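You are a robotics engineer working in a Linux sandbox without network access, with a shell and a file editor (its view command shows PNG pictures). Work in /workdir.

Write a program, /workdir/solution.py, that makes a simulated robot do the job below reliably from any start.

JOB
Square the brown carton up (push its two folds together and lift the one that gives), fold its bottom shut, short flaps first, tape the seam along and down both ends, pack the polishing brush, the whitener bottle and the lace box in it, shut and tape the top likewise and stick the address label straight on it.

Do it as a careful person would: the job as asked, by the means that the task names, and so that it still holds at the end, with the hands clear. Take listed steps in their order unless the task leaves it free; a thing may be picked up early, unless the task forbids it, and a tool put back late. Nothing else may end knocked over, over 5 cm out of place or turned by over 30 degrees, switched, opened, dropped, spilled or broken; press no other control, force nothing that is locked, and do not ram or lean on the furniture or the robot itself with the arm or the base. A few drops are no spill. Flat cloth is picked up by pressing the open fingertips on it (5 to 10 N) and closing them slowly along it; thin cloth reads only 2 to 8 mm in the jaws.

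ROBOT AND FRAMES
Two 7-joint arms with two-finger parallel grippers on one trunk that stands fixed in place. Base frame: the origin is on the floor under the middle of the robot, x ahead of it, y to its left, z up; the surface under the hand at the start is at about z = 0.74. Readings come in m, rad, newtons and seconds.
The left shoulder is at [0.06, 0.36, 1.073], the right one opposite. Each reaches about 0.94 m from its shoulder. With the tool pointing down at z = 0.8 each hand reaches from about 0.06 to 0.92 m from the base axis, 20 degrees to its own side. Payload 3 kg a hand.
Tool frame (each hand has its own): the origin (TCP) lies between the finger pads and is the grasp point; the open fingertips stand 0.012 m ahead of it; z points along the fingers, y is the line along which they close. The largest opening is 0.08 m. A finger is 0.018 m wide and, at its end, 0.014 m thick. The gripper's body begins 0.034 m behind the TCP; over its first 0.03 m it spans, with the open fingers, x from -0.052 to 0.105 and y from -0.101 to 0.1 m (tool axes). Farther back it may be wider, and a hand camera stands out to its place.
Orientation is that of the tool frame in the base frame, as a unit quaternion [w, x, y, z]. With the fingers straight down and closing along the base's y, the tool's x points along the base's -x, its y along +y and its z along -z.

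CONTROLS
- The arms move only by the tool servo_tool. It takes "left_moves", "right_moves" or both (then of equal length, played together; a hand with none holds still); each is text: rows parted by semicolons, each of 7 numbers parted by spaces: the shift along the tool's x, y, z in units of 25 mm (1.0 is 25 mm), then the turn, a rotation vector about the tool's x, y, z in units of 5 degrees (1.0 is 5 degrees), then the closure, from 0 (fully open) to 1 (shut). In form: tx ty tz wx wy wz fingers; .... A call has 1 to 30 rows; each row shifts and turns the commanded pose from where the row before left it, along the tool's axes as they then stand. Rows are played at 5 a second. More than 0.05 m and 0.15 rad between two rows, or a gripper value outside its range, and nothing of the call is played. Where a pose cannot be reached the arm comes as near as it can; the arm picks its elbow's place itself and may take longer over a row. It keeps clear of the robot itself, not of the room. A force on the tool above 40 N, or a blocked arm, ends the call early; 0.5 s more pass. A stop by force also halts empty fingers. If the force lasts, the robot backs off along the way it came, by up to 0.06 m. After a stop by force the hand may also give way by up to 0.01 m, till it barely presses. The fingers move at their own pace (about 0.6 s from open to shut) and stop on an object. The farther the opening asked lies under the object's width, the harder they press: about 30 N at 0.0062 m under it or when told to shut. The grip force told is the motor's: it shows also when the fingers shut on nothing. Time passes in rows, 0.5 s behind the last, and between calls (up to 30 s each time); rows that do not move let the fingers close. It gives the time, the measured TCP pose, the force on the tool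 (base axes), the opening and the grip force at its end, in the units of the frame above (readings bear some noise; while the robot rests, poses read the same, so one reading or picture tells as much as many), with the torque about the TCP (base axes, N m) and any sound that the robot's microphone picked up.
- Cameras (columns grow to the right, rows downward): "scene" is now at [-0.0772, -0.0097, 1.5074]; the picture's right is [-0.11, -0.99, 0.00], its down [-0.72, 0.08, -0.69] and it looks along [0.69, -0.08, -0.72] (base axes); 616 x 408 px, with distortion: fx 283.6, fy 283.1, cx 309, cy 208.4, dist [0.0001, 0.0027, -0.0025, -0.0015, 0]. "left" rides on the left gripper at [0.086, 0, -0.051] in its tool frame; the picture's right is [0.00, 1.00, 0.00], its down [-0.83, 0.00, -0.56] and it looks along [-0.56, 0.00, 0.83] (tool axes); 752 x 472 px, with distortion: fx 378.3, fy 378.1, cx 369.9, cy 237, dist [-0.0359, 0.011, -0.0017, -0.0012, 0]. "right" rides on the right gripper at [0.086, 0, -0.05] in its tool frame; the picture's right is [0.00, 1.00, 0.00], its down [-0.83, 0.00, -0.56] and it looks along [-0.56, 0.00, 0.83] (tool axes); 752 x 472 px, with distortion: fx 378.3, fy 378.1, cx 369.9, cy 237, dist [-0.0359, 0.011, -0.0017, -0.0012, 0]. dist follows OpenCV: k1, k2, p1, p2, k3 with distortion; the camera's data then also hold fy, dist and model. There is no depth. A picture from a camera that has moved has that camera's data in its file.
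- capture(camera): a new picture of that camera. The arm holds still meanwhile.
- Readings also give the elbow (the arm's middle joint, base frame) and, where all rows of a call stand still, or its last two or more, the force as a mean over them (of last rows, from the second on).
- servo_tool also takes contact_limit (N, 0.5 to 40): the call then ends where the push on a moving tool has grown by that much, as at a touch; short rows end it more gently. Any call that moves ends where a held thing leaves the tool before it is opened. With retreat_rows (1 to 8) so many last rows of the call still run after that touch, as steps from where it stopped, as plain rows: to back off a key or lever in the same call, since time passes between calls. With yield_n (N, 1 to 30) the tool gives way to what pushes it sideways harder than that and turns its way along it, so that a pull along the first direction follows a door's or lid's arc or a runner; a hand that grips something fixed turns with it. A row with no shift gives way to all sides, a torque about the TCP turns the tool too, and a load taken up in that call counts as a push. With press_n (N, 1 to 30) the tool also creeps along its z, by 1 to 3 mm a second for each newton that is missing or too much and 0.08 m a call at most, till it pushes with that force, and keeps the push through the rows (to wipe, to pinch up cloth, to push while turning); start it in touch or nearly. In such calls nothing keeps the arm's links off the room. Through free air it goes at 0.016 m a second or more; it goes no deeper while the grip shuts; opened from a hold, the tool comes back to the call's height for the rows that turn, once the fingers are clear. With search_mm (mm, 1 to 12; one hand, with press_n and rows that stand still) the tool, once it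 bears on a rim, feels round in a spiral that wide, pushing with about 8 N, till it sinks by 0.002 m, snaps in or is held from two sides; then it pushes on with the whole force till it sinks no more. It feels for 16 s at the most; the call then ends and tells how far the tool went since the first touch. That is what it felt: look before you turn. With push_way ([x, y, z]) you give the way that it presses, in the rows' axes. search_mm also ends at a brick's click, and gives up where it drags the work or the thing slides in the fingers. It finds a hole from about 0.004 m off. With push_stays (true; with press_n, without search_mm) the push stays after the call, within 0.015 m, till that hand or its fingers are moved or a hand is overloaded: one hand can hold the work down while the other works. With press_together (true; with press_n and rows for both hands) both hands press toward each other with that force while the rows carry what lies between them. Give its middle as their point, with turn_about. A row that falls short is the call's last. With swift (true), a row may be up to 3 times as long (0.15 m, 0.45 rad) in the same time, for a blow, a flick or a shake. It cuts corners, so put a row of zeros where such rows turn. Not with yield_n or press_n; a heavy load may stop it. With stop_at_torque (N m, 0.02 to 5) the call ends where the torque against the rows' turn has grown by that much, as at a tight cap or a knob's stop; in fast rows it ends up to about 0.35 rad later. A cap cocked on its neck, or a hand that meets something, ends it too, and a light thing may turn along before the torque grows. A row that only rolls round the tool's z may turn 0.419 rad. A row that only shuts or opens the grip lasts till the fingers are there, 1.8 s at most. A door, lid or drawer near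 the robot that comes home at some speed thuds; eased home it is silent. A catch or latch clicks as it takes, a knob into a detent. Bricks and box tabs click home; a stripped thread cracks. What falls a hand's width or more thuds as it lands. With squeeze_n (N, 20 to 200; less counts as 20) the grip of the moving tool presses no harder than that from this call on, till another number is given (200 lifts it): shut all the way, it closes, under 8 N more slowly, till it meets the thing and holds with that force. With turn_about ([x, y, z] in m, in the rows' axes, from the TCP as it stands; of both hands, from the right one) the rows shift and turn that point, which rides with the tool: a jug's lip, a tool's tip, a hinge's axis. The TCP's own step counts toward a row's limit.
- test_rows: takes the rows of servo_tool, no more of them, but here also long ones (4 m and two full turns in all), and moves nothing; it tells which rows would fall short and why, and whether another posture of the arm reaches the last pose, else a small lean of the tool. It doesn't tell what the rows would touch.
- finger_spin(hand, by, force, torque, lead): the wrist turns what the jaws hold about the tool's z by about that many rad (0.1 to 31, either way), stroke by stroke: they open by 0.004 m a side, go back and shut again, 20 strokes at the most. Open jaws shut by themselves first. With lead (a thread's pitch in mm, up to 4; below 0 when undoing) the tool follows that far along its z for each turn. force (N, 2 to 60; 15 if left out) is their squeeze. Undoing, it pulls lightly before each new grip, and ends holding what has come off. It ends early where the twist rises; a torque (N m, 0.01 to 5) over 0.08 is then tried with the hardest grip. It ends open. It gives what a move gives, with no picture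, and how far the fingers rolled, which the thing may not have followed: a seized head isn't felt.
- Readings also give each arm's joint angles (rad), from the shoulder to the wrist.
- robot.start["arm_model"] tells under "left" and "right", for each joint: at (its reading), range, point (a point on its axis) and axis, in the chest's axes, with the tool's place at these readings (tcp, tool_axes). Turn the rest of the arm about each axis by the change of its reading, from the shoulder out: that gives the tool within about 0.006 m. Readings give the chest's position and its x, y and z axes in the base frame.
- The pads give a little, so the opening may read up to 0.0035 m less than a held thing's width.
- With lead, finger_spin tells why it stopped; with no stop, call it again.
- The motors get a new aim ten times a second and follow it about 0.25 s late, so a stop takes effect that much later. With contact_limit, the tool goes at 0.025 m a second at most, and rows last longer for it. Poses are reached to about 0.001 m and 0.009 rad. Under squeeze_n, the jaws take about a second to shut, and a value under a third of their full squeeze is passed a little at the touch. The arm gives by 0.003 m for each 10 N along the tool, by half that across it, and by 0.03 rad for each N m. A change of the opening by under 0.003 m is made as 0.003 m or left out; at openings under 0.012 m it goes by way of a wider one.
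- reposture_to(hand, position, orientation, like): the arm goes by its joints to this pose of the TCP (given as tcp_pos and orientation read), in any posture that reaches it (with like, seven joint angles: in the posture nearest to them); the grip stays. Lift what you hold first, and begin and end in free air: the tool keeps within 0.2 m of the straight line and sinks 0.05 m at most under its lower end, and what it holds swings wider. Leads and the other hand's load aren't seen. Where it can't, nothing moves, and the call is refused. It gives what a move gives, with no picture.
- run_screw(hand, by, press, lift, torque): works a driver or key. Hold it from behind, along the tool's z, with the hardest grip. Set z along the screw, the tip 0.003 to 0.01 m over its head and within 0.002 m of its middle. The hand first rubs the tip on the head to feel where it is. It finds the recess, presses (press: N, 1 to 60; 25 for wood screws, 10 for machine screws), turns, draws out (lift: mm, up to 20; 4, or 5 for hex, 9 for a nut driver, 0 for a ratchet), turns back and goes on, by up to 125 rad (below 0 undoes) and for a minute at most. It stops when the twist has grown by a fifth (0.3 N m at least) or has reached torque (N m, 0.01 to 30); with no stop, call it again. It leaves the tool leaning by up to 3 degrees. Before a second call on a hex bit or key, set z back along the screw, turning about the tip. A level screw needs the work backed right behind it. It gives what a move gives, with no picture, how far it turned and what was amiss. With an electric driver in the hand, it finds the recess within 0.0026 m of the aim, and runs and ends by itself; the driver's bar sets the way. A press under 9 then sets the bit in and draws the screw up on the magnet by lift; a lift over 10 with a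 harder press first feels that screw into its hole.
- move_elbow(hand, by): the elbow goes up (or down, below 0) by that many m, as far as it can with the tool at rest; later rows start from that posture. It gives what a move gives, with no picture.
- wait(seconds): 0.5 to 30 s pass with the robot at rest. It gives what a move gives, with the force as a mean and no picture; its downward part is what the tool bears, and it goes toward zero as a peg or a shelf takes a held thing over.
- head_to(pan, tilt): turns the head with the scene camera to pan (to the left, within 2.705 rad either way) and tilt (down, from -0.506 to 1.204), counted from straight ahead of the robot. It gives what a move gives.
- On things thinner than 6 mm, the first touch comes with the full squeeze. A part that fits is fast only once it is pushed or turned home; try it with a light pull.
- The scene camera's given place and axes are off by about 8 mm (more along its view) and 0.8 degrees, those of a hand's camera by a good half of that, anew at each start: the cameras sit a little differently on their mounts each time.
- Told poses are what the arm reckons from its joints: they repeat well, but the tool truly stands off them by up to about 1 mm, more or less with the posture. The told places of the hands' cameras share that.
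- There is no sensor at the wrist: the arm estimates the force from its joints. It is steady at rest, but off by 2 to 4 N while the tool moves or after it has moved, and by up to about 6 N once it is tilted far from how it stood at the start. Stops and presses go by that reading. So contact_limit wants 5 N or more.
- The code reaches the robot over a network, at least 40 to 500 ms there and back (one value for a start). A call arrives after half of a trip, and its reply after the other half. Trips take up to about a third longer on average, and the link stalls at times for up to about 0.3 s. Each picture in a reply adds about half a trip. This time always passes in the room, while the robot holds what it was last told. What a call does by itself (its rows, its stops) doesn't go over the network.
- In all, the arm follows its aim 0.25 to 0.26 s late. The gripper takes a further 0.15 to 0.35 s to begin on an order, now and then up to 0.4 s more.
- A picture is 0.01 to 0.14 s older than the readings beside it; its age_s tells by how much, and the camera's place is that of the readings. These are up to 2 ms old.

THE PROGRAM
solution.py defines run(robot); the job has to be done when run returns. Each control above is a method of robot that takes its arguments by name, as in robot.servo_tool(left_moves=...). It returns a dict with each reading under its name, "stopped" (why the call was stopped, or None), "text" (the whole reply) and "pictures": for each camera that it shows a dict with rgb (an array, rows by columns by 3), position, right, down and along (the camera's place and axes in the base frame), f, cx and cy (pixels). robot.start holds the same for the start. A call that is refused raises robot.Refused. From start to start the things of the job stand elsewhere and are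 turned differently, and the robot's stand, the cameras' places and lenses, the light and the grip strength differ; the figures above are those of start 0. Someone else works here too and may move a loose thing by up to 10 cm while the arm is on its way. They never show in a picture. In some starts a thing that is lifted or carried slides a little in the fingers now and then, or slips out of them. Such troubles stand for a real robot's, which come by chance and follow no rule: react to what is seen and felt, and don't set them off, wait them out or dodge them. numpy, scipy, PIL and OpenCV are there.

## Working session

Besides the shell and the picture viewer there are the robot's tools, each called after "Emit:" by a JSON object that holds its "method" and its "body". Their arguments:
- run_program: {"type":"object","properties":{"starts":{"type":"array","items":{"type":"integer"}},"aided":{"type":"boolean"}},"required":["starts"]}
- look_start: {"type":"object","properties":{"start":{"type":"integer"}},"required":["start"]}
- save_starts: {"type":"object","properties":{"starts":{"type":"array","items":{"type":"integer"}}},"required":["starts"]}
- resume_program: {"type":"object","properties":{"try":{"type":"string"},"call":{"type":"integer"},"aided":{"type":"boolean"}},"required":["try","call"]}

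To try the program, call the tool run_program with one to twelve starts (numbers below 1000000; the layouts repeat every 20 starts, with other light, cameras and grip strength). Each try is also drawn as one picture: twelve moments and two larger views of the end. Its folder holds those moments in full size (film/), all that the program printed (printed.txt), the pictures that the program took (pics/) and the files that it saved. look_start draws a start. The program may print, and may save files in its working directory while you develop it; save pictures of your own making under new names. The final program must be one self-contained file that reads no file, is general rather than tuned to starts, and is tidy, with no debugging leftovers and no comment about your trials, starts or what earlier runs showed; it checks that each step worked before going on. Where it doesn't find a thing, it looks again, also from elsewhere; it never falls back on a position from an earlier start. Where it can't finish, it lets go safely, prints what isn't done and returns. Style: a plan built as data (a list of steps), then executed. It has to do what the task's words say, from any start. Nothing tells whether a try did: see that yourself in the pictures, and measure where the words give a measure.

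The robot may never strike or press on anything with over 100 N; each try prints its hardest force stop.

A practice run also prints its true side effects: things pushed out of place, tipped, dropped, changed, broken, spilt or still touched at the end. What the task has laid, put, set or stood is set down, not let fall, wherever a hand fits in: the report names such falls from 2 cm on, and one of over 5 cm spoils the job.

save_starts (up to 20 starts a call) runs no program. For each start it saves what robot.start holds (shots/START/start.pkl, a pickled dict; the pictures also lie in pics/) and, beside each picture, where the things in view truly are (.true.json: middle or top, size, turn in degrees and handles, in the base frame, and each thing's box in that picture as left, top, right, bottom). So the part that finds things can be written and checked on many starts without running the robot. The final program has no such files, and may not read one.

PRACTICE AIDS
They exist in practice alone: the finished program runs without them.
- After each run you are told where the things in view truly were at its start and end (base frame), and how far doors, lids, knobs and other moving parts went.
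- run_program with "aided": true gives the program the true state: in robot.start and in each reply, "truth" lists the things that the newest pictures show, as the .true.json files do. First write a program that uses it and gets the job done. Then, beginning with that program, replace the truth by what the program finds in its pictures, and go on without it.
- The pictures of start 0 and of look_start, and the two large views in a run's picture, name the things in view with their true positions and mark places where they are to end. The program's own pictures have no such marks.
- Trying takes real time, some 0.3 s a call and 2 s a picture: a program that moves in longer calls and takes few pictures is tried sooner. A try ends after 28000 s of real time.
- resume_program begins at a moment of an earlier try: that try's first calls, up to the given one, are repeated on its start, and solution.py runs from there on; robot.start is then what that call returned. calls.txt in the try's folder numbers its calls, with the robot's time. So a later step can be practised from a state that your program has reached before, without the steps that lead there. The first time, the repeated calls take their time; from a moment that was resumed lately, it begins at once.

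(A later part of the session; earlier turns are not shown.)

```bash
cd /workdir && cat parts/40_hands* parts/44_views*
```

```text
# ---------------------------------------------------------------- moving

class Hands:
    """Drives both arms and keeps track of what they were told."""

    def __init__(self, robot):
        self.robot = robot
        self.planner = Planner(robot.start)
        self.now = robot.start
        self.aim = {h: self.pose(h) for h in HANDS}
        self.load = {h: NO_LOAD for h in HANDS}
        self.trail = []

    def pose(self, hand):
        w, x, y, z = self.now[hand + "_orientation"]
        return Pose(np.array(self.now[hand + "_tcp_pos"]), Rotation.from_quat([x, y, z, w]).as_matrix(),
                    self.now[hand + "_finger_gap"])

    def posture(self, hand):
        return np.array(self.now[hand + "_joint angles"])

    def force(self, hand):
        return np.array(self.now[hand + "_contact_force"])

    def torque(self, hand):
        return np.array(self.now[hand + "_torque"])

    def gap(self, hand):
        return self.now[hand + "_finger_gap"]

    def wait(self, seconds):
        self.now = self.robot.wait(seconds=seconds)

    def follow(self, tracks, step=0.04, swing=0.13, hold=0, **options):
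        """Takes the hands through their poses together. Tells whether a touch ended it early."""
        rows = {h: [self.aim[h]] for h in tracks}
        for goals in zip(*tracks.values()):
            legs = {h: (rows[h][-1], goal, Rotation.from_matrix(rows[h][-1].R.T @ goal.R).as_rotvec())
                    for h, goal in zip(tracks, goals)}
            count = max(math.ceil(max(np.linalg.norm(b.p - a.p) / step, np.linalg.norm(w) / swing, 0.5) - 1e-6)
                        for a, b, w in legs.values())
            for h, (a, b, w) in legs.items():
                rows[h] += [Pose(a.p + (b.p - a.p) * k, a.R @ Rotation.from_rotvec(w * k).as_matrix(), b.gap)
                            for k in np.arange(1, count + 1) / count]
        for h in rows:
            rows[h] += [rows[h][-1]] * hold
        for first in range(0, len(next(iter(rows.values()))) - 1, 30):
            part = {h: rows[h][first:first + 31] for h in rows}
            self.now = self.robot.servo_tool(**{h + "_moves": self.text(part[h]) for h in part}, **options)
            short = "out of reach" in self.now["text"]
            passed = [{**self.aim, **dict(zip(part, poses))} for poses in zip(*part.values())]
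            if short or self.now["stopped"]:
                del passed[2 + np.argmin([sum(math.dist(aims[h].p, self.pose(h).p) for h in part) for aims in passed[1:]]):]
                passed[-1].update({h: self.pose(h)._replace(gap=passed[-1][h].gap) for h in part})
            self.trail += passed[:-1]
            self.aim = passed[-1]
            if "contact_limit" in options and "changed by" in (self.now["stopped"] or ""):
                return True
            if short or self.now["stopped"]:
                self.fail({h: self.posture(h) for h in part},
                          self.now["stopped"] or next(line for line in self.now["text"].split("\n") if "out of reach" in line))
        return False

    def fail(self, postures, why):
        """Gives a move up, and has the planner prefer other postures from now on."""
        for hand, posture in postures.items():
            self.planner.shunned[hand].append(posture)
        raise Trouble(why)

    @staticmethod
    def text(poses):
        rows = []
        for a, b in zip(poses, poses[1:]):
            spin = Rotation.from_matrix(a.R.T @ b.R).as_rotvec(degrees=True) / 5
            closure = min(1.0, max(0.0, 1 - b.gap / OPEN))
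            rows.append(" ".join(f"{v:.5f}" for v in (*(a.R.T @ (b.p - a.p) / 0.025), *spin, closure)))
        return ";".join(rows)

    def play(self, tracks, first, last=None, **options):
        return self.follow({h: poses[first:last] for h, poses in tracks.items()}, **options)

    def move(self, hand, *poses, **options):
        return self.follow({hand: poses}, **options)

    def shift(self, hand, by, gap=None, **options):
        return self.move(hand, shifted(self.aim[hand], by, gap), **options)

    def grip(self, gaps, hold=3, **options):
        self.follow({h: [self.aim[h]._replace(gap=gap)] for h, gap in gaps.items()}, hold=hold, **options)

    def back_out(self, holding):
        """Goes back to free air along the way that the hands came, less its loops; those that hold something stay shut."""
        trail, way = self.trail, [self.aim]
        while trail:
            k = next((k for k, aims in enumerate(trail) if all(alike(aims[h], way[-1][h]) for h in HANDS)), len(trail) - 1)
            if any(trail[k][h].gap > way[-1][h].gap + 0.015 for h in HANDS):
                way += 4 * [{h: way[-1][h]._replace(gap=trail[k][h].gap) for h in HANDS}]
            trail, way = trail[:k], way + [trail[k]]
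        try:
            self.follow({h: [aims[h]._replace(gap=0.0) if h in holding else aims[h] for aims in way] for h in HANDS})
        except Trouble:
            self.grip({h: 0.0 if h in holding else min(self.gap(h) + 0.02, OPEN) for h in HANDS})
            self.follow({h: [shifted(self.aim[h], 0.07 * Z)] for h in HANDS}, step=0.01)
        finally:
            self.trail = []

    def alight(self, poses):
        """Comes down on something hard, so slowly at last that it does not knock."""
        self.follow({h: [shifted(pose, 0.02 * Z)] for h, pose in poses.items()}, step=0.02)
        self.follow({h: [shifted(pose, 0.007 * Z)] for h, pose in poses.items()}, step=0.005)
        self.follow({h: [pose] for h, pose in poses.items()}, step=0.0012, hold=1)

    def feel_down(self, hand, pose, above, below):
        """Lowers the hand until it bears on something near a pose. Gives the height of the first touch over that pose."""
        self.move(hand, shifted(pose, above * Z), step=0.01, hold=1)
        free = self.force(hand)[2]
        while self.force(hand)[2] < free + 6:
            if self.aim[hand].p[2] < pose.p[2] - below:
                raise Trouble(f"the {hand} hand felt nothing")
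            self.shift(hand, -0.003 * Z, step=0.001, hold=1)
        return self.aim[hand].p[2] + (self.force(hand)[2] - free) / STIFFNESS - pose.p[2]

    def balls(self, hand, q):
        """Balls that cover an arm, its hand and its load in postures q (n x 7)."""
        arm = self.planner.arms[hand]
        _, _, p, R = arm.forward(q)
        own = hand_balls(p, R, np.full(len(q), max(self.gap(hand), self.aim[hand].gap)), self.load[hand])
        links = arm.balls(q)
        return own, (np.concatenate([links[0], own[0]], 1), np.concatenate([links[1], own[1]]))

    def all_balls(self):
        sets = [self.planner.arms["left"].bases]
        for h in HANDS:
            centres, radii = self.balls(h, self.posture(h)[None])[1]
            sets.append((centres[0], radii))
        return [np.concatenate(column) for column in zip(*sets)]

    def rooms(self, hand, q, other, blocks):
        """For postures (n x 7), the clearance from the robot itself, from the other arm and from each block."""
        own, whole = self.balls(hand, q)
        return np.column_stack([self.planner.arms[hand].room(q, own, []),
                                between(*whole, *self.balls(OTHER[hand], other[None])[1]) - 0.01,
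                                *(clearance(*whole, [block]) for block in (TRUNK, *blocks))])

    def route(self, hand, begin, end, other, blocks):
        """Postures to pass through so that the arm gets from begin to end clear of everything, or None."""
        if np.abs(end - begin).max() < 0.02:
            return [end]
        ends = np.array([begin, end])
        tight = self.rooms(hand, ends, other, blocks)
        if tight[1].min() < -0.0105:
            return None

        def free(a, b, samples=22):
            line = (a[..., None, :] + (b - a)[..., None, :] * np.linspace(0, 1, samples)[:, None]).reshape(-1, 7)
            away = np.linalg.norm((line[:, None] - ends)[..., :6], axis=2)
            needed = np.minimum((tight - 0.004 + 0.015 * away[..., None]).min(1), 0.03)
            return (self.rooms(hand, line, other, blocks) > needed).reshape(-1, samples * tight.shape[1]).all(1)

        path = [begin, end] if free(begin, end)[0] else self.planner.connect(hand, begin, end, free)
        stops = [0]
        while path and stops[-1] < len(path) - 1:
            beyond = free(path[stops[-1]], np.array(path[stops[-1] + 1:]))
            stops.append(stops[-1] + 1 + np.flatnonzero(beyond).max(initial=0))
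        return path and [path[k] for k in stops[1:]]

    def swing(self, hand, end, pose=None, halvings=1):
        """Goes to a posture by the joints, in legs short enough to stay on the checked line. Tells whether it could."""
        begin = self.posture(hand)
        _, _, p, R = self.planner.arms[hand].forward(np.linspace(begin, end, 9))
        far = np.abs((end - begin) * vec(1, 1, 1, 1, 0.7, 0.7, 0.4)).max()
        if far < 0.01 and not pose:
            return True
        if far < 1 and p[:, 2].min() > p[::8, 2].min() - 0.03 and np.linalg.norm(p[4] - p[::8].mean(0)) < 0.12:
            p, R, _ = pose or (p[-1], R[-1], None)
            x, y, z, w = Rotation.from_matrix(R).as_quat()
            try:
                self.now = self.robot.reposture_to(hand=hand, position=p.tolist(), orientation=[w, x, y, z], like=end.tolist())
            except self.robot.Refused:
                halvings -= 1
            else:
                self.aim[hand] = (self.pose(hand) if self.now["stopped"] else Pose(p, R, 0))._replace(gap=self.aim[hand].gap)
                if self.now["stopped"]:
                    self.fail({hand: end}, self.now["stopped"])
                return np.abs(self.posture(hand) - end).max() < 0.25
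        return halvings >= 0 and self.swing(hand, (begin + end) / 2, None, halvings) and self.swing(hand, end, pose, halvings)

    def parkings(self, hand):
        """Postures high up on the arm's own side: the usual one, one farther out and one drawn in."""
        arm = self.planner.arms[hand]
        p = np.array([(0.4, 0.52, 1.22), (0.38, 0.66, 1.26), (0.3, 0.48, 1.35)]) * (1, -arm.inward, 1)
        return arm.solve(np.tile(vec(0, -0.2, 0, 2.0, 0, 1.2, 0), (3, 1)), p, tool_axes(-Z, -X), 12)[0]

    def parked_balls(self, hand):
        centres, radii = self.balls(hand, self.parkings(hand)[:1])[1]
        return centres, radii + 0.015

    def moves_to(self, choices, blocks, busy):
        """Postures that take the arms, one at a time, to where their choices begin. One without parks, unless it is busy."""
        stations = [np.array([self.posture(h)] if h == busy else
                             [self.posture(h), *self.parkings(h), *(choices[h].postures[:1] if h in choices else ())])
                    for h in HANDS]
        goal = tuple(len(own) - 1 if h in choices or h == busy else 1 for h, own in zip(HANDS, stations))

        def effort(a, b):
            return sum(1 + np.linalg.norm(own[i] - own[j]) for own, i, j in zip(stations, a, b) if i != j)

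        queue, moves = [(0, 0, (0, 0), (0, 0), 0)], {}
        while queue and goal not in moves:
            _, spent, before, state, k = heapq.heappop(queue)
            if state in moves:
                continue
            route = self.route(HANDS[k], stations[k][before[k]], stations[k][state[k]], stations[1 - k][state[1 - k]],
                               [FLOOR, *blocks]) if moves else []
            if route is not None:
                moves[state] = moves.get(before, []) + [(HANDS[k], q) for q in route]
                for k, own in enumerate(stations):
                    for after in ((*state[:k], i, *state[k + 1:]) for i in range(1, len(own))):
                        far = spent + effort(state, after)
                        heapq.heappush(queue, (far + effort(after, goal), far, state, after, k))
        return moves.get(goal)

    def rehearse(self, tracks):
        """Asks the robot whether it can follow the tracks, before they are begun."""
        if any(len(poses) > 1 for poses in tracks.values()):
            verdict = self.robot.test_rows(**{h + "_moves": self.text(poses) for h, poses in tracks.items()})["text"]
            if "every row is in reach" not in verdict:
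                self.fail({h: self.posture(h) for h in tracks}, verdict)

    def take_up(self, choices, blocks, busy=None):
        def pose_at(hand, q):
            return choices[hand].way.poses[0] if hand in choices and (q == choices[hand].postures[0]).all() else None

        self.trail = []
        for _ in range(4):
            moves = self.moves_to(choices, blocks, busy)
            if moves and all(self.swing(hand, q, pose_at(hand, q)) for hand, q in moves):
                return self.rehearse({h: [self.aim[h], *choice.way.poses[1:31]] for h, choice in choices.items()})
        self.fail({h: choice.postures[0] for h, choice in choices.items()}, "the arms found no free way")

    def park(self, blocks, busy=None):
        self.take_up({}, blocks, busy)


# ---------------------------------------------------------------- pictures

class View:
    """An undistorted picture with its camera's place, the colours relative to the table's, and what the arms hide."""

    def __init__(self, picture, mount, balls):
        self.mount = mount
        self.told_place = np.array(picture["position"])
        self.told_axes = np.column_stack([picture[axis] for axis in ("right", "down", "along")])
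        self.focus = vec(picture["f"], picture.get("fy", picture["f"]))
        self.centre = vec(picture["cx"], picture["cy"])
        K = np.array([[self.focus[0], 0, self.centre[0]], [0, self.focus[1], self.centre[1]], [0, 0, 1]])
        rgb = cv2.undistort(np.asarray(picture["rgb"], np.float32), K, np.array(picture.get("dist", np.zeros(5))))
        self.size = np.array(rgb.shape[1::-1])
        red, green, blue = np.moveaxis(np.log(cv2.GaussianBlur(rgb, (0, 0), 0.8) + 8), 2, 0)
        colour = np.dstack([green, red - green, blue - green])
        self.rays = self.ray(np.dstack(np.meshgrid(*(np.arange(n) for n in self.size))))
        self.arm_depth = self.depth_of(*balls)
        wood = (np.abs(colour - vec(4.9, 0.1, -0.35)) < vec(1.1, 0.22, 0.26)).all(2) & (self.arm_depth > 2)
        self.colour = (colour - (np.median(colour[wood], 0) if wood.any() else 0)).astype(np.float32)
        redness = self.colour[..., 1] - 0.5 * self.colour[..., 2]
        self.tone = np.dstack([2 * np.exp(self.colour[..., 0] / 2), 2.5 * redness])
        self.redness = cv2.GaussianBlur(redness, (0, 0), 1.2)

    def camera(self):
        """The camera's place and axes, set right by what is known of its mount."""
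        return (self.told_place + self.told_axes @ self.mount[:3],
                self.told_axes @ cv2.Rodrigues(self.mount[3:].copy())[0])

    def ray(self, pixels):
        flat = (pixels - self.centre) / self.focus
        rays = np.concatenate([flat, np.ones_like(flat[..., :1])], -1) @ self.camera()[1].T
        return rays / np.linalg.norm(rays, axis=-1, keepdims=True)

    def project(self, points):
        place, axes = self.camera()
        own = (points - place) @ axes
        return own[..., :2] / np.maximum(own[..., 2:], 0.01) * self.focus + self.centre

    def on_level(self, rays, z):
        place = self.camera()[0]
        return place + rays * (z - place[2]) / np.minimum(rays[..., 2:], -1e-3)

    def depth_of(self, centres, radii):
        """For each pixel, how far away the nearest of the balls is."""
        offsets = centres - self.camera()[0]
        far = np.linalg.norm(offsets, axis=1)
        apart = far > radii + 0.035
        offsets, far, radii = offsets[apart], far[apart], radii[apart] + 0.004 + 0.012 * far[apart]
        hit = self.rays[2::4, 2::4] @ offsets.T > np.sqrt(far ** 2 - radii ** 2)
        return cv2.resize(np.where(hit, far - radii, 9).min(2, initial=9), self.size, interpolation=cv2.INTER_NEAREST)

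    def sample(self, image, pixels):
        flat = pixels.reshape(len(pixels), -1, 2).astype(np.float32)
        values = cv2.remap(image.astype(np.float32, copy=False), flat, None, cv2.INTER_LINEAR)
        return values.reshape(pixels.shape[:-1] + image.shape[2:])

    def shows(self, points):
        """Whether points lie in the picture and in front of the arms."""
        depth = self.sample(cv2.erode(self.arm_depth, np.ones((3, 3))), self.project(points))
        return depth > np.linalg.norm(points - self.camera()[0], axis=-1)


# ---------------------------------------------------------------- the loose things

Kind = namedtuple("Kind", "parts colour yaws")
Sighting = namedtuple("Sighting", "pose view outline patch match seen")


def prism(x, y, length, width, low, high, rounding=0.0):
    """The corners of an upright block or cylinder that stands on the table, in its thing's axes."""
    corners = [vec(x + np.sign(cos(a)) * (length / 2 - rounding), y + np.sign(sin(a)) * (width / 2 - rounding), 0)
               + rounding * heading(a) for a in (np.arange(7.5, 360, 15) if rounding else range(45, 360, 90))]
    return np.array([corner + (TABLE + z) * Z for corner in corners for z in (low, high)])


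def white(light, red, blue):
    return (light > np.maximum(-0.35, cv2.dilate(light, np.ones((7, 7))) - 0.5)) & (blue > 0.11) & (abs(red + 0.11) < 0.14)


def orange(light, red, blue):
    glare = (light > 0) & (red > -0.05) & (red + blue > 0.11)
    return (red > 0.17) & (red - blue > 0.38) | glare


def brown(light, red, blue):
    return (red + 0.5 * blue > 0.085) & (red < 0.4) & (blue > -0.13) & (red > 0.02)


def teal(light, red, blue):
    return red < -0.3


BRUSH, BOTTLE, BOX, LABEL = "polishing brush", "whitener bottle", "lace box", "address label"
GUN, LEAFLET, FALLEN = "tape gun", "leaflet", "fallen bottle"
GOODS = (BOX, BRUSH, BOTTLE)
SYMMETRY = {BOX: 180, BRUSH: 180, BOTTLE: 0.01, LABEL: 180, GUN: 360, FALLEN: 360}
HALF_TURN, FULL_TURN = range(-90, 90, 30), range(0, 360, 30)
FALLEN_CAP = vec(0.028, 0, TABLE + 0.021)
KINDS = {
    BOX: Kind([prism(0, 0, 0.085, 0.048, 0.001, 0.03)], orange, HALF_TURN),
    BRUSH: Kind([prism(0, 0, 0.118, 0.041, 0.021, 0.035, 0.011)], brown, HALF_TURN),
    BOTTLE: Kind([prism(0, 0, 0.028, 0.028, 0.0555, 0.071, 0.014)], teal, (0,)),
    GUN: Kind([prism(0.036, 0.0095, 0.074, 0.074, 0.0535, 0.0545, 0.037),
               prism(-0.087, -0.017, 0.129, 0.02, 0.016, 0.044, 0.004)],
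              lambda light, red, blue: (red > 0.36) & (blue > -0.12) | (red > 0.1) & (blue > 0.14), FULL_TURN),
    LABEL: Kind([prism(0, 0, 0.114, 0.076, 0.0745, 0.075)], white, (-30, 0, 30)),
    LEAFLET: Kind([np.array([(x, y, z) for y in (-0.21, 0.21) for x, z in ((0, TABLE), (0.1, 1.03))])], white, (0,)),
    FALLEN: Kind([np.array([(x, r * cos(a), FALLEN_CAP[2] + r * sin(a)) for a in FULL_TURN
                            for x, r in ((-0.0355, 0.0205), (0.015, 0.0205), (0.0355, 0.014))])],
                 lambda *colour: white(*colour) | teal(*colour), FULL_TURN),
}
ON_ITS_SIDE = {
    BOX: Kind([prism(0, 0, 0.085, 0.03, 0.001, 0.048)], orange, HALF_TURN),
    BRUSH: Kind([prism(0, 0, 0.118, 0.037, 0.002, 0.038, 0.008)], lambda *colour: brown(*colour) | (colour[0] < -0.8), HALF_TURN),
}


def posed(points, pose):
    """Points of a thing that stands at (x, y, yaw)."""
    return points @ turn(Z, pose[2]).T + vec(pose[0], pose[1], 0)


def hulls(view, kind, pose):
    flat = [view.project(posed(part, pose)) for part in kind.parts]
    return [points[cv2.convexHull(points.astype(np.float32), returnPoints=False)[:, 0]] for points in flat]


def misfit(view, kind, pose, outline):
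    """How many pixels the outline lies outside of the thing, less an even spread that blur accounts for."""
    distances = []
    for hull in hulls(view, kind, pose):
        sides = np.roll(hull, -1, 0) - hull
        normals = sides[:, ::-1] * (1, -1) / (np.linalg.norm(sides, axis=1, keepdims=True) + 1e-9)
        distances.append((outline @ normals.T - (hull * normals).sum(1)).max(1))
    distances = np.min(distances, 0)
    return distances - np.clip(np.average(distances, weights=1 / (1 + (distances / 2) ** 4)), -1.5, 1.5)


def shape_of(view, outlines):
    mask = np.zeros(view.arm_depth.shape, np.uint8)
    for outline in outlines:
        cv2.fillConvexPoly(mask, np.clip(outline, -5000, 5000).round().astype(np.int32), 1)
    return mask > 0


def outlines_of(mask):
    return [c[:, 0] for c in cv2.findContours(mask.astype(np.uint8), cv2.RETR_EXTERNAL, cv2.CHAIN_APPROX_NONE)[0]]


def grown(mask, by=1):
    return cv2.dilate(mask.astype(np.uint8), np.ones((2 * by + 1, 2 * by + 1))) > 0


def agreement(view, kind, pose, patch, free):
    """How well a thing at a pose matches a patch of the picture, and how much of it would be in sight."""
    shapes = hulls(view, kind, pose)
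    model = shape_of(view, shapes) & free
    return ((model & grown(patch) | patch & grown(model)).sum() / (1 + (model | patch).sum()),
            model.sum() / (1 + sum(cv2.contourArea(shape.astype(np.float32)) for shape in shapes)))


def sightings(view, kind, free):
    """Every patch of the kind's colour in the free part of a picture, with the pose that fits it, the best first."""
    inner = cv2.erode(free.astype(np.uint8), np.ones((5, 5)), borderValue=0)
    mask = cv2.morphologyEx((kind.colour(*np.moveaxis(view.colour, 2, 0)) & free).astype(np.uint8),
                            cv2.MORPH_CLOSE, np.ones((3, 3)))
    mask = cv2.morphologyEx(mask, cv2.MORPH_OPEN, np.ones((3, 3)))
    corners = np.concatenate(kind.parts)
    middle, reach = corners.mean(0), np.linalg.norm(np.ptp(corners, axis=0)[:2])
    patches = [outline for outline in outlines_of(mask) if len(outline) > 14]
    places = np.array([view.on_level(view.ray(patch.mean(0)), middle[2]) for patch in patches])
    found = []
    for patch, place in zip(patches, places):
        if len(kind.parts) == 1:
            group = outlines_of(shape_of(view, [cv2.convexHull(patch)]))
        else:
            group = [p for p, other in zip(patches, places) if np.linalg.norm(other - place) < 0.7 * reach]
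        outline = np.concatenate(group)
        spread = view.on_level(view.ray(outline), middle[2])
        outline = outline[inner[outline[:, 1], outline[:, 0]] > 0].astype(float)
        if len(outline) < 12 or not 0.4 < np.linalg.norm(np.ptp(spread, axis=0)) / reach < 2.6:
            continue
        outline = outline[::1 + len(outline) // 90]
        fits = [least_squares(lambda xy: misfit(view, kind, (*xy, yaw), outline), (spread.mean(0) - turn(Z, yaw) @ middle)[:2],
                              x_scale=0.01, loss="soft_l1", max_nfev=8) for yaw in kind.yaws]
        fit, yaw = min(zip(fits, kind.yaws), key=lambda tried: tried[0].cost)
        pose = (*fit.x, yaw)
        for loss in ("soft_l1", "cauchy"):
            pose = least_squares(lambda pose: misfit(view, kind, pose, outline), pose, x_scale=(0.01, 0.01, 10), loss=loss,
                                 max_nfev=15).x
        pose[2] = wrap(pose[2])
        filled = (cv2.fillPoly(np.zeros_like(mask), group, 1) > 0) & free
        found.append(Sighting(pose, view, outline, filled, *agreement(view, kind, pose, filled, free)))
    return sorted(found, key=lambda s: -s.match * min(1, s.seen + 0.2))


def bare_wood(view, xs, ys):
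    """For a grid of points at the table's height, whether they show bare wood and whether they show at all."""
    grid = np.stack(np.broadcast_arrays(xs[:, None], ys, TABLE), -1)
    light, red, blue = np.moveaxis(view.sample(view.colour, view.project(grid)), 2, 0)
    shown = view.shows(grid)
    return (light > -0.45) & (np.abs(red) < 0.12) & (np.abs(blue) < 0.1) & shown, shown


def table_top(view):
    """The table, from where its wood begins ahead of the robot and ends to the right."""
    xs, ys = np.arange(0.1, 1.3, 0.004), np.arange(0.3, -1.4, -0.01)
    wood, shown = bare_wood(view, xs, ys)
    ahead = ys > -0.45
    rows = np.flatnonzero(wood[:, ahead].sum(1) > 0.5 * np.maximum(shown[:, ahead].sum(1), 20))
    if not len(rows):
        raise Trouble("the table is not to be seen")
    front = xs[rows[0]]
    deep = (xs > front + 0.25) & (xs < front + 0.6)
    right = ys[np.flatnonzero(wood[deep].sum(0) > 0.3 * np.maximum(shown[deep].sum(0), 10))[-1]]
    return upright_block((front + 0.34, right + 1.0), 0, 0.68, 2.0, TABLE - 0.04, TABLE)


def other_work(view, edge, beyond):
    """A low block over whatever covers the table to the left of the job's things."""
    xs, ys = edge + np.arange(0.05, 0.35, 0.005), beyond + np.arange(0.07, 0.5, 0.003)
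    wood, shown = bare_wood(view, xs, ys)
    covered = np.flatnonzero(wood.sum(0) < 0.5 * np.maximum(shown.sum(0), 10))
    return upright_block((edge + 0.22, ys[covered.min(initial=len(ys) - 1)] + 0.39), 0, 0.4, 0.8, TABLE, TABLE + 0.03)


def calibrate(seen, mounts):
    """Adjusts the cameras' mounts so that all sightings of each thing agree. Gives the things' poses."""
    names = list(seen)
    spread = np.concatenate([np.repeat((0.006, 0.01) if camera == "scene" else (0.003, 0.005), 3) for camera in mounts])

    def residuals(numbers):
        for mount, values in zip(mounts.values(), numbers[:18].reshape(3, 6)):
            mount[:] = values
        misses = [misfit(s.view, KINDS[name], pose, s.outline) for name, pose in zip(names, numbers[18:].reshape(-1, 3))
                  for s in seen[name]]
        return np.concatenate([numbers[:18] / spread]
                              + [np.sign(m) * np.sqrt(np.log1p(m ** 2) * 20 / len(m)) for m in misses])

    numbers = np.concatenate([np.zeros(18)] + [np.median([s.pose for s in seen[name]], 0) for name in names])
    scale = np.concatenate([spread, np.tile((0.005, 0.005, 3), len(names))])
    numbers = least_squares(residuals, numbers, x_scale=scale, max_nfev=40, ftol=1e-4).x
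    residuals(numbers)
    return dict(zip(names, numbers[18:].reshape(-1, 3)))
```

```bash
cd /workdir && cat parts/46_carton* parts/60_bench* parts/70_steps*
```

```text
# ---------------------------------------------------------------- the carton

LENGTH, WIDTH, HEIGHT = 0.24, 0.17, 0.101
CARD, FLAP, TAPE = 0.0035, 0.085, 0.048
LYING, BOTTOM_UP, UPRIGHT = "lying", "bottom up", "upright"
SHUT, FOLDED = (90, 90, 90, 90), 36
TAPED = 0.26
RIM = {BOTTOM_UP: 0.9255, UPRIGHT: 0.8415}


def face_shares(firsts, seconds):
    """Weights that turn a panel's four corners into a grid of points on it."""
    return np.array([((1 - a) * (1 - b), a * (1 - b), a * b, (1 - a) * b) for a in firsts for b in seconds])


class Carton(namedtuple("Carton", "stance x y yaw shear flaps", defaults=(90, (0, 0, 0, 0)))):
    """The carton's middle, the heading of its length, the angle between its walls and those of its upper flaps.

    Walls and flaps are counted from the front one, which lies on the side away from `across`.
    """

    @property
    def along(self):
        return heading(self.yaw)

    @property
    def across(self):
        return heading(self.yaw + 90)

    @property
    def middle(self):
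        return vec(self.x, self.y, 0)

    @property
    def shut(self):
        return min(self.flaps[::2]) > 78

    def at(self, along, across, up):
        """A point measured from the middle of the standing carton's rim."""
        return self.middle + along * self.along + across * self.across + (RIM[self.stance] + up) * Z

    def frame(self):
        """The middle of the tube and its axes, the last of which runs through it."""
        if self.stance == LYING:
            return (self.middle + (TABLE + CARD + WIDTH * sin(self.shear) / 2) * Z,
                    np.column_stack([self.along, Z, -self.across]))
        return self.at(0, 0, -HEIGHT / 2), np.column_stack([self.along, self.across, Z])

    def panels(self):
        """The outer faces of the walls, the upper flaps and, while they are open, the lower flaps."""
        if self.shut:
            return self.shut_panels()
        long, short = LENGTH * X, WIDTH * heading(self.shear)
        corners = np.array([0 * X, long, long + short, short]) - (long + short) / 2
        walls, upper, lower = [], [], []
        for k, angle in enumerate(self.flaps):
            a, b = corners[k], corners[(k + 1) % 4]
            run = unit(b - a)
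            out, half = cross(run, Z), (HEIGHT / 2 - CARD * (k % 2)) * Z
            walls.append(np.array([a - half, b - half, b + half, a + half]) + CARD * out)
            for flaps, way, fold in ((upper, 1, angle), (lower, -1, 0)):
                hinge = np.array([a + 0.002 * run, b - 0.002 * run]) + way * half
                hinge += CARD * (out * cos(fold) + way * Z * sin(fold))
                flaps.append(np.vstack([hinge, hinge[::-1] + FLAP * (way * Z * cos(fold) - out * sin(fold))]))
        middle, axes = self.frame()
        return np.array(walls + upper + lower * (self.stance != UPRIGHT)) @ axes.T + middle

    def shut_panels(self):
        """The four sides, the two bare parts of the top, and the tape between them."""
        def corner(end, across, z):
            return self.middle + end * (LENGTH / 2 + CARD) * self.along + across * heading(self.yaw + self.shear) + z * Z

        top, side = RIM[self.stance] + CARD, WIDTH / 2 + CARD
        ring = [(-1, -side), (1, -side), (1, side), (-1, side)]
        sides = [[corner(*a, TABLE), corner(*b, TABLE), corner(*b, top), corner(*a, top)] for a, b in zip(ring, ring[1:] + ring)]
        strips = [[corner(-1, a, top), corner(1, a, top), corner(1, b, top), corner(-1, b, top)]
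                  for a, b in ((-side, -TAPE / 2), (side, TAPE / 2), (-TAPE / 2, TAPE / 2))]
        return np.array(sides + strips)

    def ring(self, wider, up):
        """The corners of a level rectangle that is a little wider than the standing carton."""
        return np.array([self.at(x * (LENGTH / 2 + wider), y * (WIDTH / 2 + wider), up)
                         for x, y in ((1, 1), (1, -1), (-1, -1), (-1, 1))])

    def block(self):
        middle, axes = self.frame()
        own = ((self.panels() - middle) @ axes).reshape(-1, 3)
        return Block(middle + axes @ (own.min(0) + own.max(0)) / 2, axes, np.ptp(own, axis=0) / 2)

    def body(self):
        """The block of the standing carton without its upper flaps and its rim."""
        return lowered(self._replace(flaps=SHUT).block(), 0.012)

    def overhang(self, edge):
        return edge - self.panels()[..., 0].min()

    def points(self):
        return (face_shares(np.linspace(0, 1, 9), (0, 0.5, 1)) @ self.panels()).reshape(-1, 3)

    def room(self, blocks):
        """How far the carton keeps from the blocks."""
        return clearance(self.points(), 0.0, blocks)

    def numbers(self):
        return vec(self.x, self.y, self.yaw, self.shear, *self.flaps)

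    def with_numbers(self, numbers):
        return Carton(self.stance, *numbers[:4], tuple(numbers[4:]))


def in_sight(view, panels, points):
    """Whether points are hidden neither by the arms nor by the panels."""
    visible, sight = view.shows(points), view.camera()[0] - points
    sight /= np.linalg.norm(sight, axis=-1, keepdims=True)
    for a, b, _, d in panels:
        inverse = np.linalg.inv(np.column_stack([b - a, d - a, unit(cross(b - a, d - a))]))
        own, way = (points - a) @ inverse.T, sight @ inverse.T
        far = -own[..., 2] / (way[..., 2] + 1e-9)
        hit = own[..., :2] + far[..., None] * way[..., :2]
        visible &= (far < 0.002) | (np.abs(hit - 0.5) > 0.498).any(-1)
    return visible


def edge_pieces(view, carton):
    """The visible pieces of the carton's edges, as a function that gives five points of each for any such carton."""
    panels = carton.panels()
    picks = []
    for p, flat in enumerate(view.project(panels)):
        for k in range(4):
            hinge = k % 2 == 0 if p < 4 else k == 0
            bent = 4 <= p < 8 and carton.flaps[p - 4] > 40 or p < 4 and k == 0 and carton.stance == UPRIGHT
            if (k != 3 if p < 4 else p < 6) if carton.shut else bent or not hinge:
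                count = round(np.linalg.norm(flat[k] - flat[(k + 1) % 4]) / 16)
                picks += [(p, k, (n + np.linspace(0.1, 0.9, 5)) / count) for n in range(count)]
    p, k, share = (np.array(column) for column in zip(*picks))

    def points(panels):
        return panels[p, k][:, None] + share[..., None] * (panels[p, (k + 1) % 4] - panels[p, k])[:, None]

    visible = in_sight(view, panels, points(panels)).sum(1) > 3
    p, k, share = p[visible], k[visible], share[visible]
    return (lambda other: points(other.panels())), p


def normals_of(pixels):
    run = pixels[..., -1, :] - pixels[..., 0, :]
    return run[..., ::-1] * (1, -1) / (np.linalg.norm(run, axis=-1, keepdims=True) + 1e-9)


def edge_strength(view, pixels, normals):
    """From 0 to 1, how much of an edge the picture shows along each piece."""
    step = view.sample(view.tone, pixels + normals[..., None, :]) - view.sample(view.tone, pixels - normals[..., None, :])
    mean = np.linalg.norm(step.mean(-2), axis=-1)
    return mean / (mean + 0.08)


def carton_scores(view, carton, shifts):
    """How well the picture's edges and colours bear out the carton, for each of some shifts. A shut top may bear the label."""
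    marks = edge_pieces(view, carton)[0](carton)[:, ::2]
    faces = face_shares((0.08, 0.29, 0.5, 0.71, 0.92), (0.2, 0.8)) @ carton.panels()
    panel, spot = np.nonzero(in_sight(view, carton.panels(), faces))
    if min(len(marks), len(spot)) < 8:
        return np.zeros(len(shifts))
    redness = view.sample(view.redness, view.project(faces[panel, spot] + shifts[:, None]))
    colour = np.where(carton.shut & (panel == 6), np.interp(redness, (0, TAPED), (-1, 1)),
                      np.interp(redness, (-0.08, 0, 0.035, 0.16, TAPED), (-1, 0, 1, 1, -1)))
    colour[(redness < -0.1) & (panel > 3) & carton.shut] = 0.5
    pixels = view.project(marks + shifts[:, None, None])
    return (np.minimum(edge_strength(view, pixels, normals_of(pixels)) / 0.62, 1).mean(1) + 0.6 * colour.mean(1)) / 1.6


def search_carton(view, guesses, reach):
    """The few best of the guesses, each shifted by up to a reach to where it fits the picture best."""
    steps = np.arange(-reach, reach + 0.001, 0.005)
    shifts = np.array([(x, y, 0) for x in steps for y in steps])
    rated = []
    for guess in guesses:
        scores = carton_scores(view, guess, shifts)
        x, y, _ = shifts[scores.argmax()]
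        rated.append((scores.max(), guess._replace(x=guess.x + x, y=guess.y + y)))
    return [guess for _, guess in sorted(rated, key=lambda pair: -pair[0])[:4]]


def refine_carton(view, carton):
    """Draws the carton's edges onto the picture's. Gives the carton and how well it then fits."""
    prior = carton.numbers()
    rigid = carton.shear < 4 or carton.stance == UPRIGHT or carton.shut
    spread = vec(0.02, 0.02, 5, 0.1 if rigid else 5, *[0.3 if carton.stance == LYING else 4] * 4)
    for reach in (4, 2.5, 2):
        points, _ = edge_pieces(view, carton)
        pixels = view.project(points(carton))
        normals = normals_of(pixels)
        offsets = np.arange(-reach, reach + 0.1, 0.25)
        profile = edge_strength(view, pixels + offsets[:, None, None, None] * normals[:, None], normals)
        best = (profile / (1 - profile) * np.exp(-0.5 * (offsets[:, None] / reach) ** 2)).argmax(0)
        weight = profile[best, np.arange(len(best))] * (best > 0) * (best < len(offsets) - 1)
        found = (pixels[:, 2] * normals).sum(1) + offsets[best]

        def residuals(numbers):
            miss = (view.project(points(carton.with_numbers(numbers))[:, 2]) * normals).sum(1) - found
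            return np.concatenate([2 * weight * np.sign(miss) * np.sqrt(np.log1p(miss ** 2)), (numbers - prior) / spread])

        carton = carton.with_numbers(least_squares(residuals, carton.numbers(), x_scale=spread, max_nfev=8).x)
    return carton, carton_scores(view, carton, np.zeros((1, 3)))[0]

# ---------------------------------------------------------------- what is known of the workplace

def blocks_of(name, pose):
    """Blocks that cover a thing where it stands."""
    def block(x, y, yaw, length, width, height):
        return upright_block(posed(vec(x, y, 0), pose), pose[2] + yaw, length, width, TABLE, TABLE + height)

    if name == GUN:
        return ([block(0.036, 0.011, yaw, 0.104, 0.06, 0.058) for yaw in (0, 60, 120)]
                + [block(-0.088, -0.017, 0, 0.135, 0.035, 0.048), block(0.115, -0.03, -30, 0.09, 0.04, 0.058)])
    if name == LEAFLET:
        axes = turn(Z, pose[2]) @ turn(Y, 19)
        return [Block(posed(TABLE * Z, pose) + axes @ vec(0.074, 0, 0.15), axes, vec(0.08, 0.215, 0.16))]
    return [block(*{BOX: (0, 0, 0, 0.085, 0.048, 0.03), BRUSH: (0, 0, 0, 0.12, 0.042, 0.038),
                    BOTTLE: (0, 0, 0, 0.04, 0.04, 0.071), FALLEN: (0, 0, 0, 0.071, 0.042, 0.042),
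                    LABEL: (0.014, 0, 0, 0.142, 0.12, 0.076)}[name])]


def looking_ways(target, gap):
    """The hand's camera circles over a point."""
    ways = []
    for first in range(0, 360, 45):
        poses = []
        for azimuth in range(first, first + 151, 30):
            R = tool_axes(leaning(heading(azimuth), -17), heading(azimuth))
            poses.append(placed(target - 0.34 * leaning(heading(azimuth), 17), R, CAMERA, gap))
        ways.append(Way(poses))
    return ways


def for_both(ways, *arguments):
    return {hand: ways(*arguments, hand) for hand in HANDS}


class Bench:
    """The robot's knowledge of the table and what is on it, and the means to keep that up to date."""

    def __init__(self, robot):
        self.robot = robot
        self.hands = Hands(robot)
        self.planner = self.hands.planner
        self.mounts = {camera: np.zeros(6) for camera in ("scene", *HANDS)}
        self.table, self.fixed, self.leaflets = None, [], {}
        self.carton, self.maybe = None, []
        self.things, self.held, self.rated = {}, {}, {}
        self.lost, self.homes, self.found_again = {}, {}, {}

    @property
    def edge(self):
        return self.table.centre[0] - self.table.half[0]

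    def blocks(self, *without):
        """Everything that is not to be touched."""
        return self.fixed + [block for name, pose in self.things.items() if name not in without
                             for block in blocks_of(name, pose)]

    def everything(self):
        return self.blocks() + ([self.carton.block()] if self.carton else [])

    # looking

    def view(self, camera="scene"):
        return View(self.robot.capture(camera=camera)["pictures"][camera], self.mounts[camera], self.hands.all_balls())

    def free(self, view):
        """Where a picture shows the table's top, hidden neither by the arms nor by the carton."""
        floor = view.on_level(view.rays, TABLE)
        free = (view.arm_depth > 2) & (np.abs(floor - self.table.centre)[..., :2] < self.table.half[:2] - 0.004).all(2)
        if self.carton and self.carton.shear > 10:
            free &= ~grown(shape_of(view, view.project(self.carton.panels())), 2)
        return free

    def kind(self, name):
        return self.found_again.get(name, KINDS[name])

    def sight(self, view, name, near=None, seen=0.7, kind=None):
        """The best sighting of a thing, or None. The fallen bottle's ends are told apart by its cap."""
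        for s in sightings(view, kind or self.kind(name), self.free(view)):
            apart = clearance(vec(*s.pose[:2], TABLE + 0.02)[None], 0.0, self.blocks(name)) > 0
            if s.match > 0.66 and s.seen > seen and apart and (near is None or math.dist(s.pose[:2], near[:2]) < 0.16):
                for pose in (s.pose, s.pose + 180 * Z):
                    if name != FALLEN or teal(*view.sample(view.colour, view.project(posed(FALLEN_CAP[None], pose)))[0]):
                        return s._replace(pose=pose)
        return None

    def note_room(self, view):
        """Walls behind and to the right of the table, cupboards behind the robot, and the leaflets."""
        self.table = table_top(view)
        right = self.table.centre[1] - self.table.half[1]
        self.fixed = [upright_block((self.edge + 1.2, 0), 0, 1, 4, 0, 2.5),
                      upright_block((0.5, right - 0.52), 0, 4, 1, 0, 2.5),
                      upright_block((self.edge - 0.96, right - 0.05), 0, 1, 1, 0, 2.5)]
        for s in sightings(view, KINDS[LEAFLET], self.free(view)):
            if s.match > 0.73 and s.seen > 0.15 and s.pose[0] > self.edge + 0.3 and abs(s.pose[2]) < 40:
                self.leaflets[bool(s.pose[1] > 0.15)] = s.pose
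        self.fixed += [block for pose in self.leaflets.values() for block in blocks_of(LEAFLET, pose)]

    def aim_head(self, pan=0.0, tilt=0.0):
        self.hands.now = self.robot.head_to(pan=math.atan2(-0.1, self.edge + 0.3) + pan,
                                            tilt=math.atan2(0.7, self.edge + 0.28) + tilt)

    def review(self, view):
        """Notes the new places of things that the picture no longer shows at their old ones, and names them."""
        moved = []
        for name, pose in self.things.items():
            s = self.sight(view, name, pose, seen=0.6)
            if s and math.dist(s.pose[:2], pose[:2]) > 0.012:
                if s.match > agreement(view, self.kind(name), pose, s.patch, self.free(view))[0] + 0.1:
                    self.things[name] = s.pose
                    moved.append(name)
        return moved

    def look_down(self, target, slant):
        """A hand camera's view from above a point, or None."""
        rated = self.choose_either(gazing_ways(target, slant), bulk=[self.carton.block()])
        return rated[1] and self.view(*self.take_up(rated))

    def fit_carton(self, view, guesses, reach):
        fits = [refine_carton(view, guess) for guess in search_carton(view, guesses, reach)]
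        return max(fits, key=lambda fit: fit[1], default=(None, 0))

    def expect(self, likeliest, *others):
        """Notes the states that the next move may leave the carton in."""
        self.maybe = [likeliest, self.carton, *others]
        self.carton = likeliest

    def locate(self):
        """Clears the view and finds the carton and the loose things anew."""
        self.hands.park(self.everything())
        view = self.view()
        carton, score = self.fit_carton(view, self.maybe, 0.035)
        if score < 0.8:
            turned = [c._replace(yaw=c.yaw + yaw) for c in self.maybe for yaw in range(-24, 25, 6)]
            carton, score = max((carton, score), self.fit_carton(view, turned, 0.12), key=lambda fit: fit[1])
        if score < 0.65:
            raise Trouble("the carton is not to be made out")
        self.carton, self.maybe = carton, [carton]
        self.review(view)
        return carton

    def recheck(self):
        """Makes sure that nothing was moved while the arms were on their way."""
        view = self.view()
        shifts = np.array([(x, y, 0) for x in np.arange(-0.11, 0.111, 0.005) for y in np.arange(-0.11, 0.111, 0.005)])
        scores = carton_scores(view, self.carton, shifts)
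        here = scores[np.linalg.norm(shifts, axis=1) < 0.008].max()
        moved = self.review(view) + ["carton"] * bool(scores.max() > max(here + 0.1, 0.6))
        if moved:
            raise Trouble("moved meanwhile: " + ", ".join(moved))

    # reaching

    def choose(self, ways, bulk=(), without=(), each=12, close=(), load=None):
        """The merit and the best choice for each hand that has ways; another hand is taken as parked."""
        rated = {}
        for h in ways:
            rated[h] = self.planner.rate(h, ways[h], self.blocks(*without), bulk, load or self.hands.load[h], each, close)
            if not rated[h]:
                return 0, None
        if len(rated) == 2:
            return self.planner.pair(rated["left"], rated["right"])
        merit, choice = beside(rated[h], *self.hands.parked_balls(OTHER[h]))
        return merit, choice and {h: choice}

    def choose_either(self, ways, **options):
        return max((self.choose({h: ways}, **options) for h in HANDS), key=lambda rated: rated[0])

    def pickings(self, name, hand, carton, moved=0 * X):
        """The good choices with which a hand can pick a thing up beside the carton, the best first."""
        key = (name, hand, repr(self.things), repr(moved))
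        if key not in self.rated:
            ways = fetching_ways(self.things[name] + moved, GRIPS[name])
            choices = self.planner.rate(hand, ways, self.blocks(name), each=THOROUGH)
            self.rated[key] = varied([choice for choice in choices if choice.merit > 0.4], 40)
        block = carton.block()
        return [choice for choice in self.rated[key] if clearance(*choice.balls, [block]).min() > 0.008]

    def take_up(self, rated, busy=None):
        """Brings the hands to the beginnings of their chosen ways. Gives the ways' poses."""
        if not rated[1]:
            raise Trouble("the arms cannot reach there")
        self.hands.take_up(rated[1], self.everything(), busy)
        return {h: choice.way.poses for h, choice in rated[1].items()}

    def begin(self, rated):
        """Takes up the chosen ways, sets the fingers and looks once more."""
        tracks = self.take_up(rated)
        self.hands.play(tracks, 0, 1, hold=2)
        self.recheck()
        return tracks

# ---------------------------------------------------------------- the steps

def find_things(bench):
    """Finds the loose things with the head's camera, turning the head where one is missing."""
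    seen = {}
    for pan, tilt in ((0, 0), (0.3, 0), (-0.3, 0), (0, 0.25), (0, -0.25)):
        bench.aim_head(pan, tilt)
        view = bench.view()
        if not seen:
            bench.note_room(view)
        for name in (*GOODS, LABEL, GUN):
            if not seen.get(name):
                seen[name] = bench.sight(view, name, seen=0.5)
        if all(seen.values()):
            if pan or tilt:
                bench.aim_head()
            bench.things = {name: s.pose for name, s in seen.items()}
            return seen
    raise Trouble("not found: " + ", ".join(name for name in seen if not seen[name]))


def survey(bench):
    """Finds everything, and sets the three cameras right against each other on the loose things."""
    hands = bench.hands
    bench.note_room(View(bench.robot.start["pictures"]["scene"], bench.mounts["scene"], hands.all_balls()))
    hands.park(bench.blocks())
    seen = {name: [s] for name, s in find_things(bench).items()}
    for hand, names in (("left", (*GOODS, LABEL)), ("right", (GUN,))):
        places = np.array([bench.things[name][:2] for name in names])
        target = vec(*(places.min(0) + places.max(0)) / 2, TABLE + 0.04)
        poses = bench.take_up(bench.choose({hand: looking_ways(target, OPEN)}))[hand]
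        for part in (poses[:1], poses[1:4], poses[4:]):
            hands.move(hand, *part, swing=0.145, hold=1)
            view = bench.view(hand)
            for name in names:
                seen[name] += filter(None, [bench.sight(view, name, bench.things[name])])
    hands.park(bench.blocks())
    view = bench.view()
    for name, first in list(bench.things.items()):
        again = bench.sight(view, name, first, seen=0.5)
        if len(seen[name]) < 3 or not again or math.dist(again.pose[:2], first[:2]) > 0.008:
            del seen[name]
            continue
        seen[name] = [s._replace(pose=vec(*s.pose[:2], first[2] + wrap(s.pose[2] - first[2], SYMMETRY[name])))
                      for s in seen[name] + [again]]
    if GUN not in seen or len(seen) < 3:
        raise Trouble("too few things were seen from all sides")
    poses = calibrate(seen, bench.mounts)
    bench.things = {name: poses[name] if name in poses else getattr(bench.sight(view, name, seen=0.5), "pose", pose)
                    for name, pose in bench.things.items()}
    bench.note_room(view)
    bench.fixed.append(other_work(view, bench.edge, max(pose[1] for pose in bench.things.values())))
    between_y = (bench.things[LABEL][1] + bench.things[GUN][1]) / 2
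    guesses = [Carton(LYING, bench.edge + 0.2, between_y, yaw, 2) for yaw in range(-135, -44, 3)]
    bench.carton, score = bench.fit_carton(view, guesses, 0.16)
    if score < 0.7:
        raise Trouble("the flat carton is not to be seen")
    bench.maybe = [bench.carton]
```

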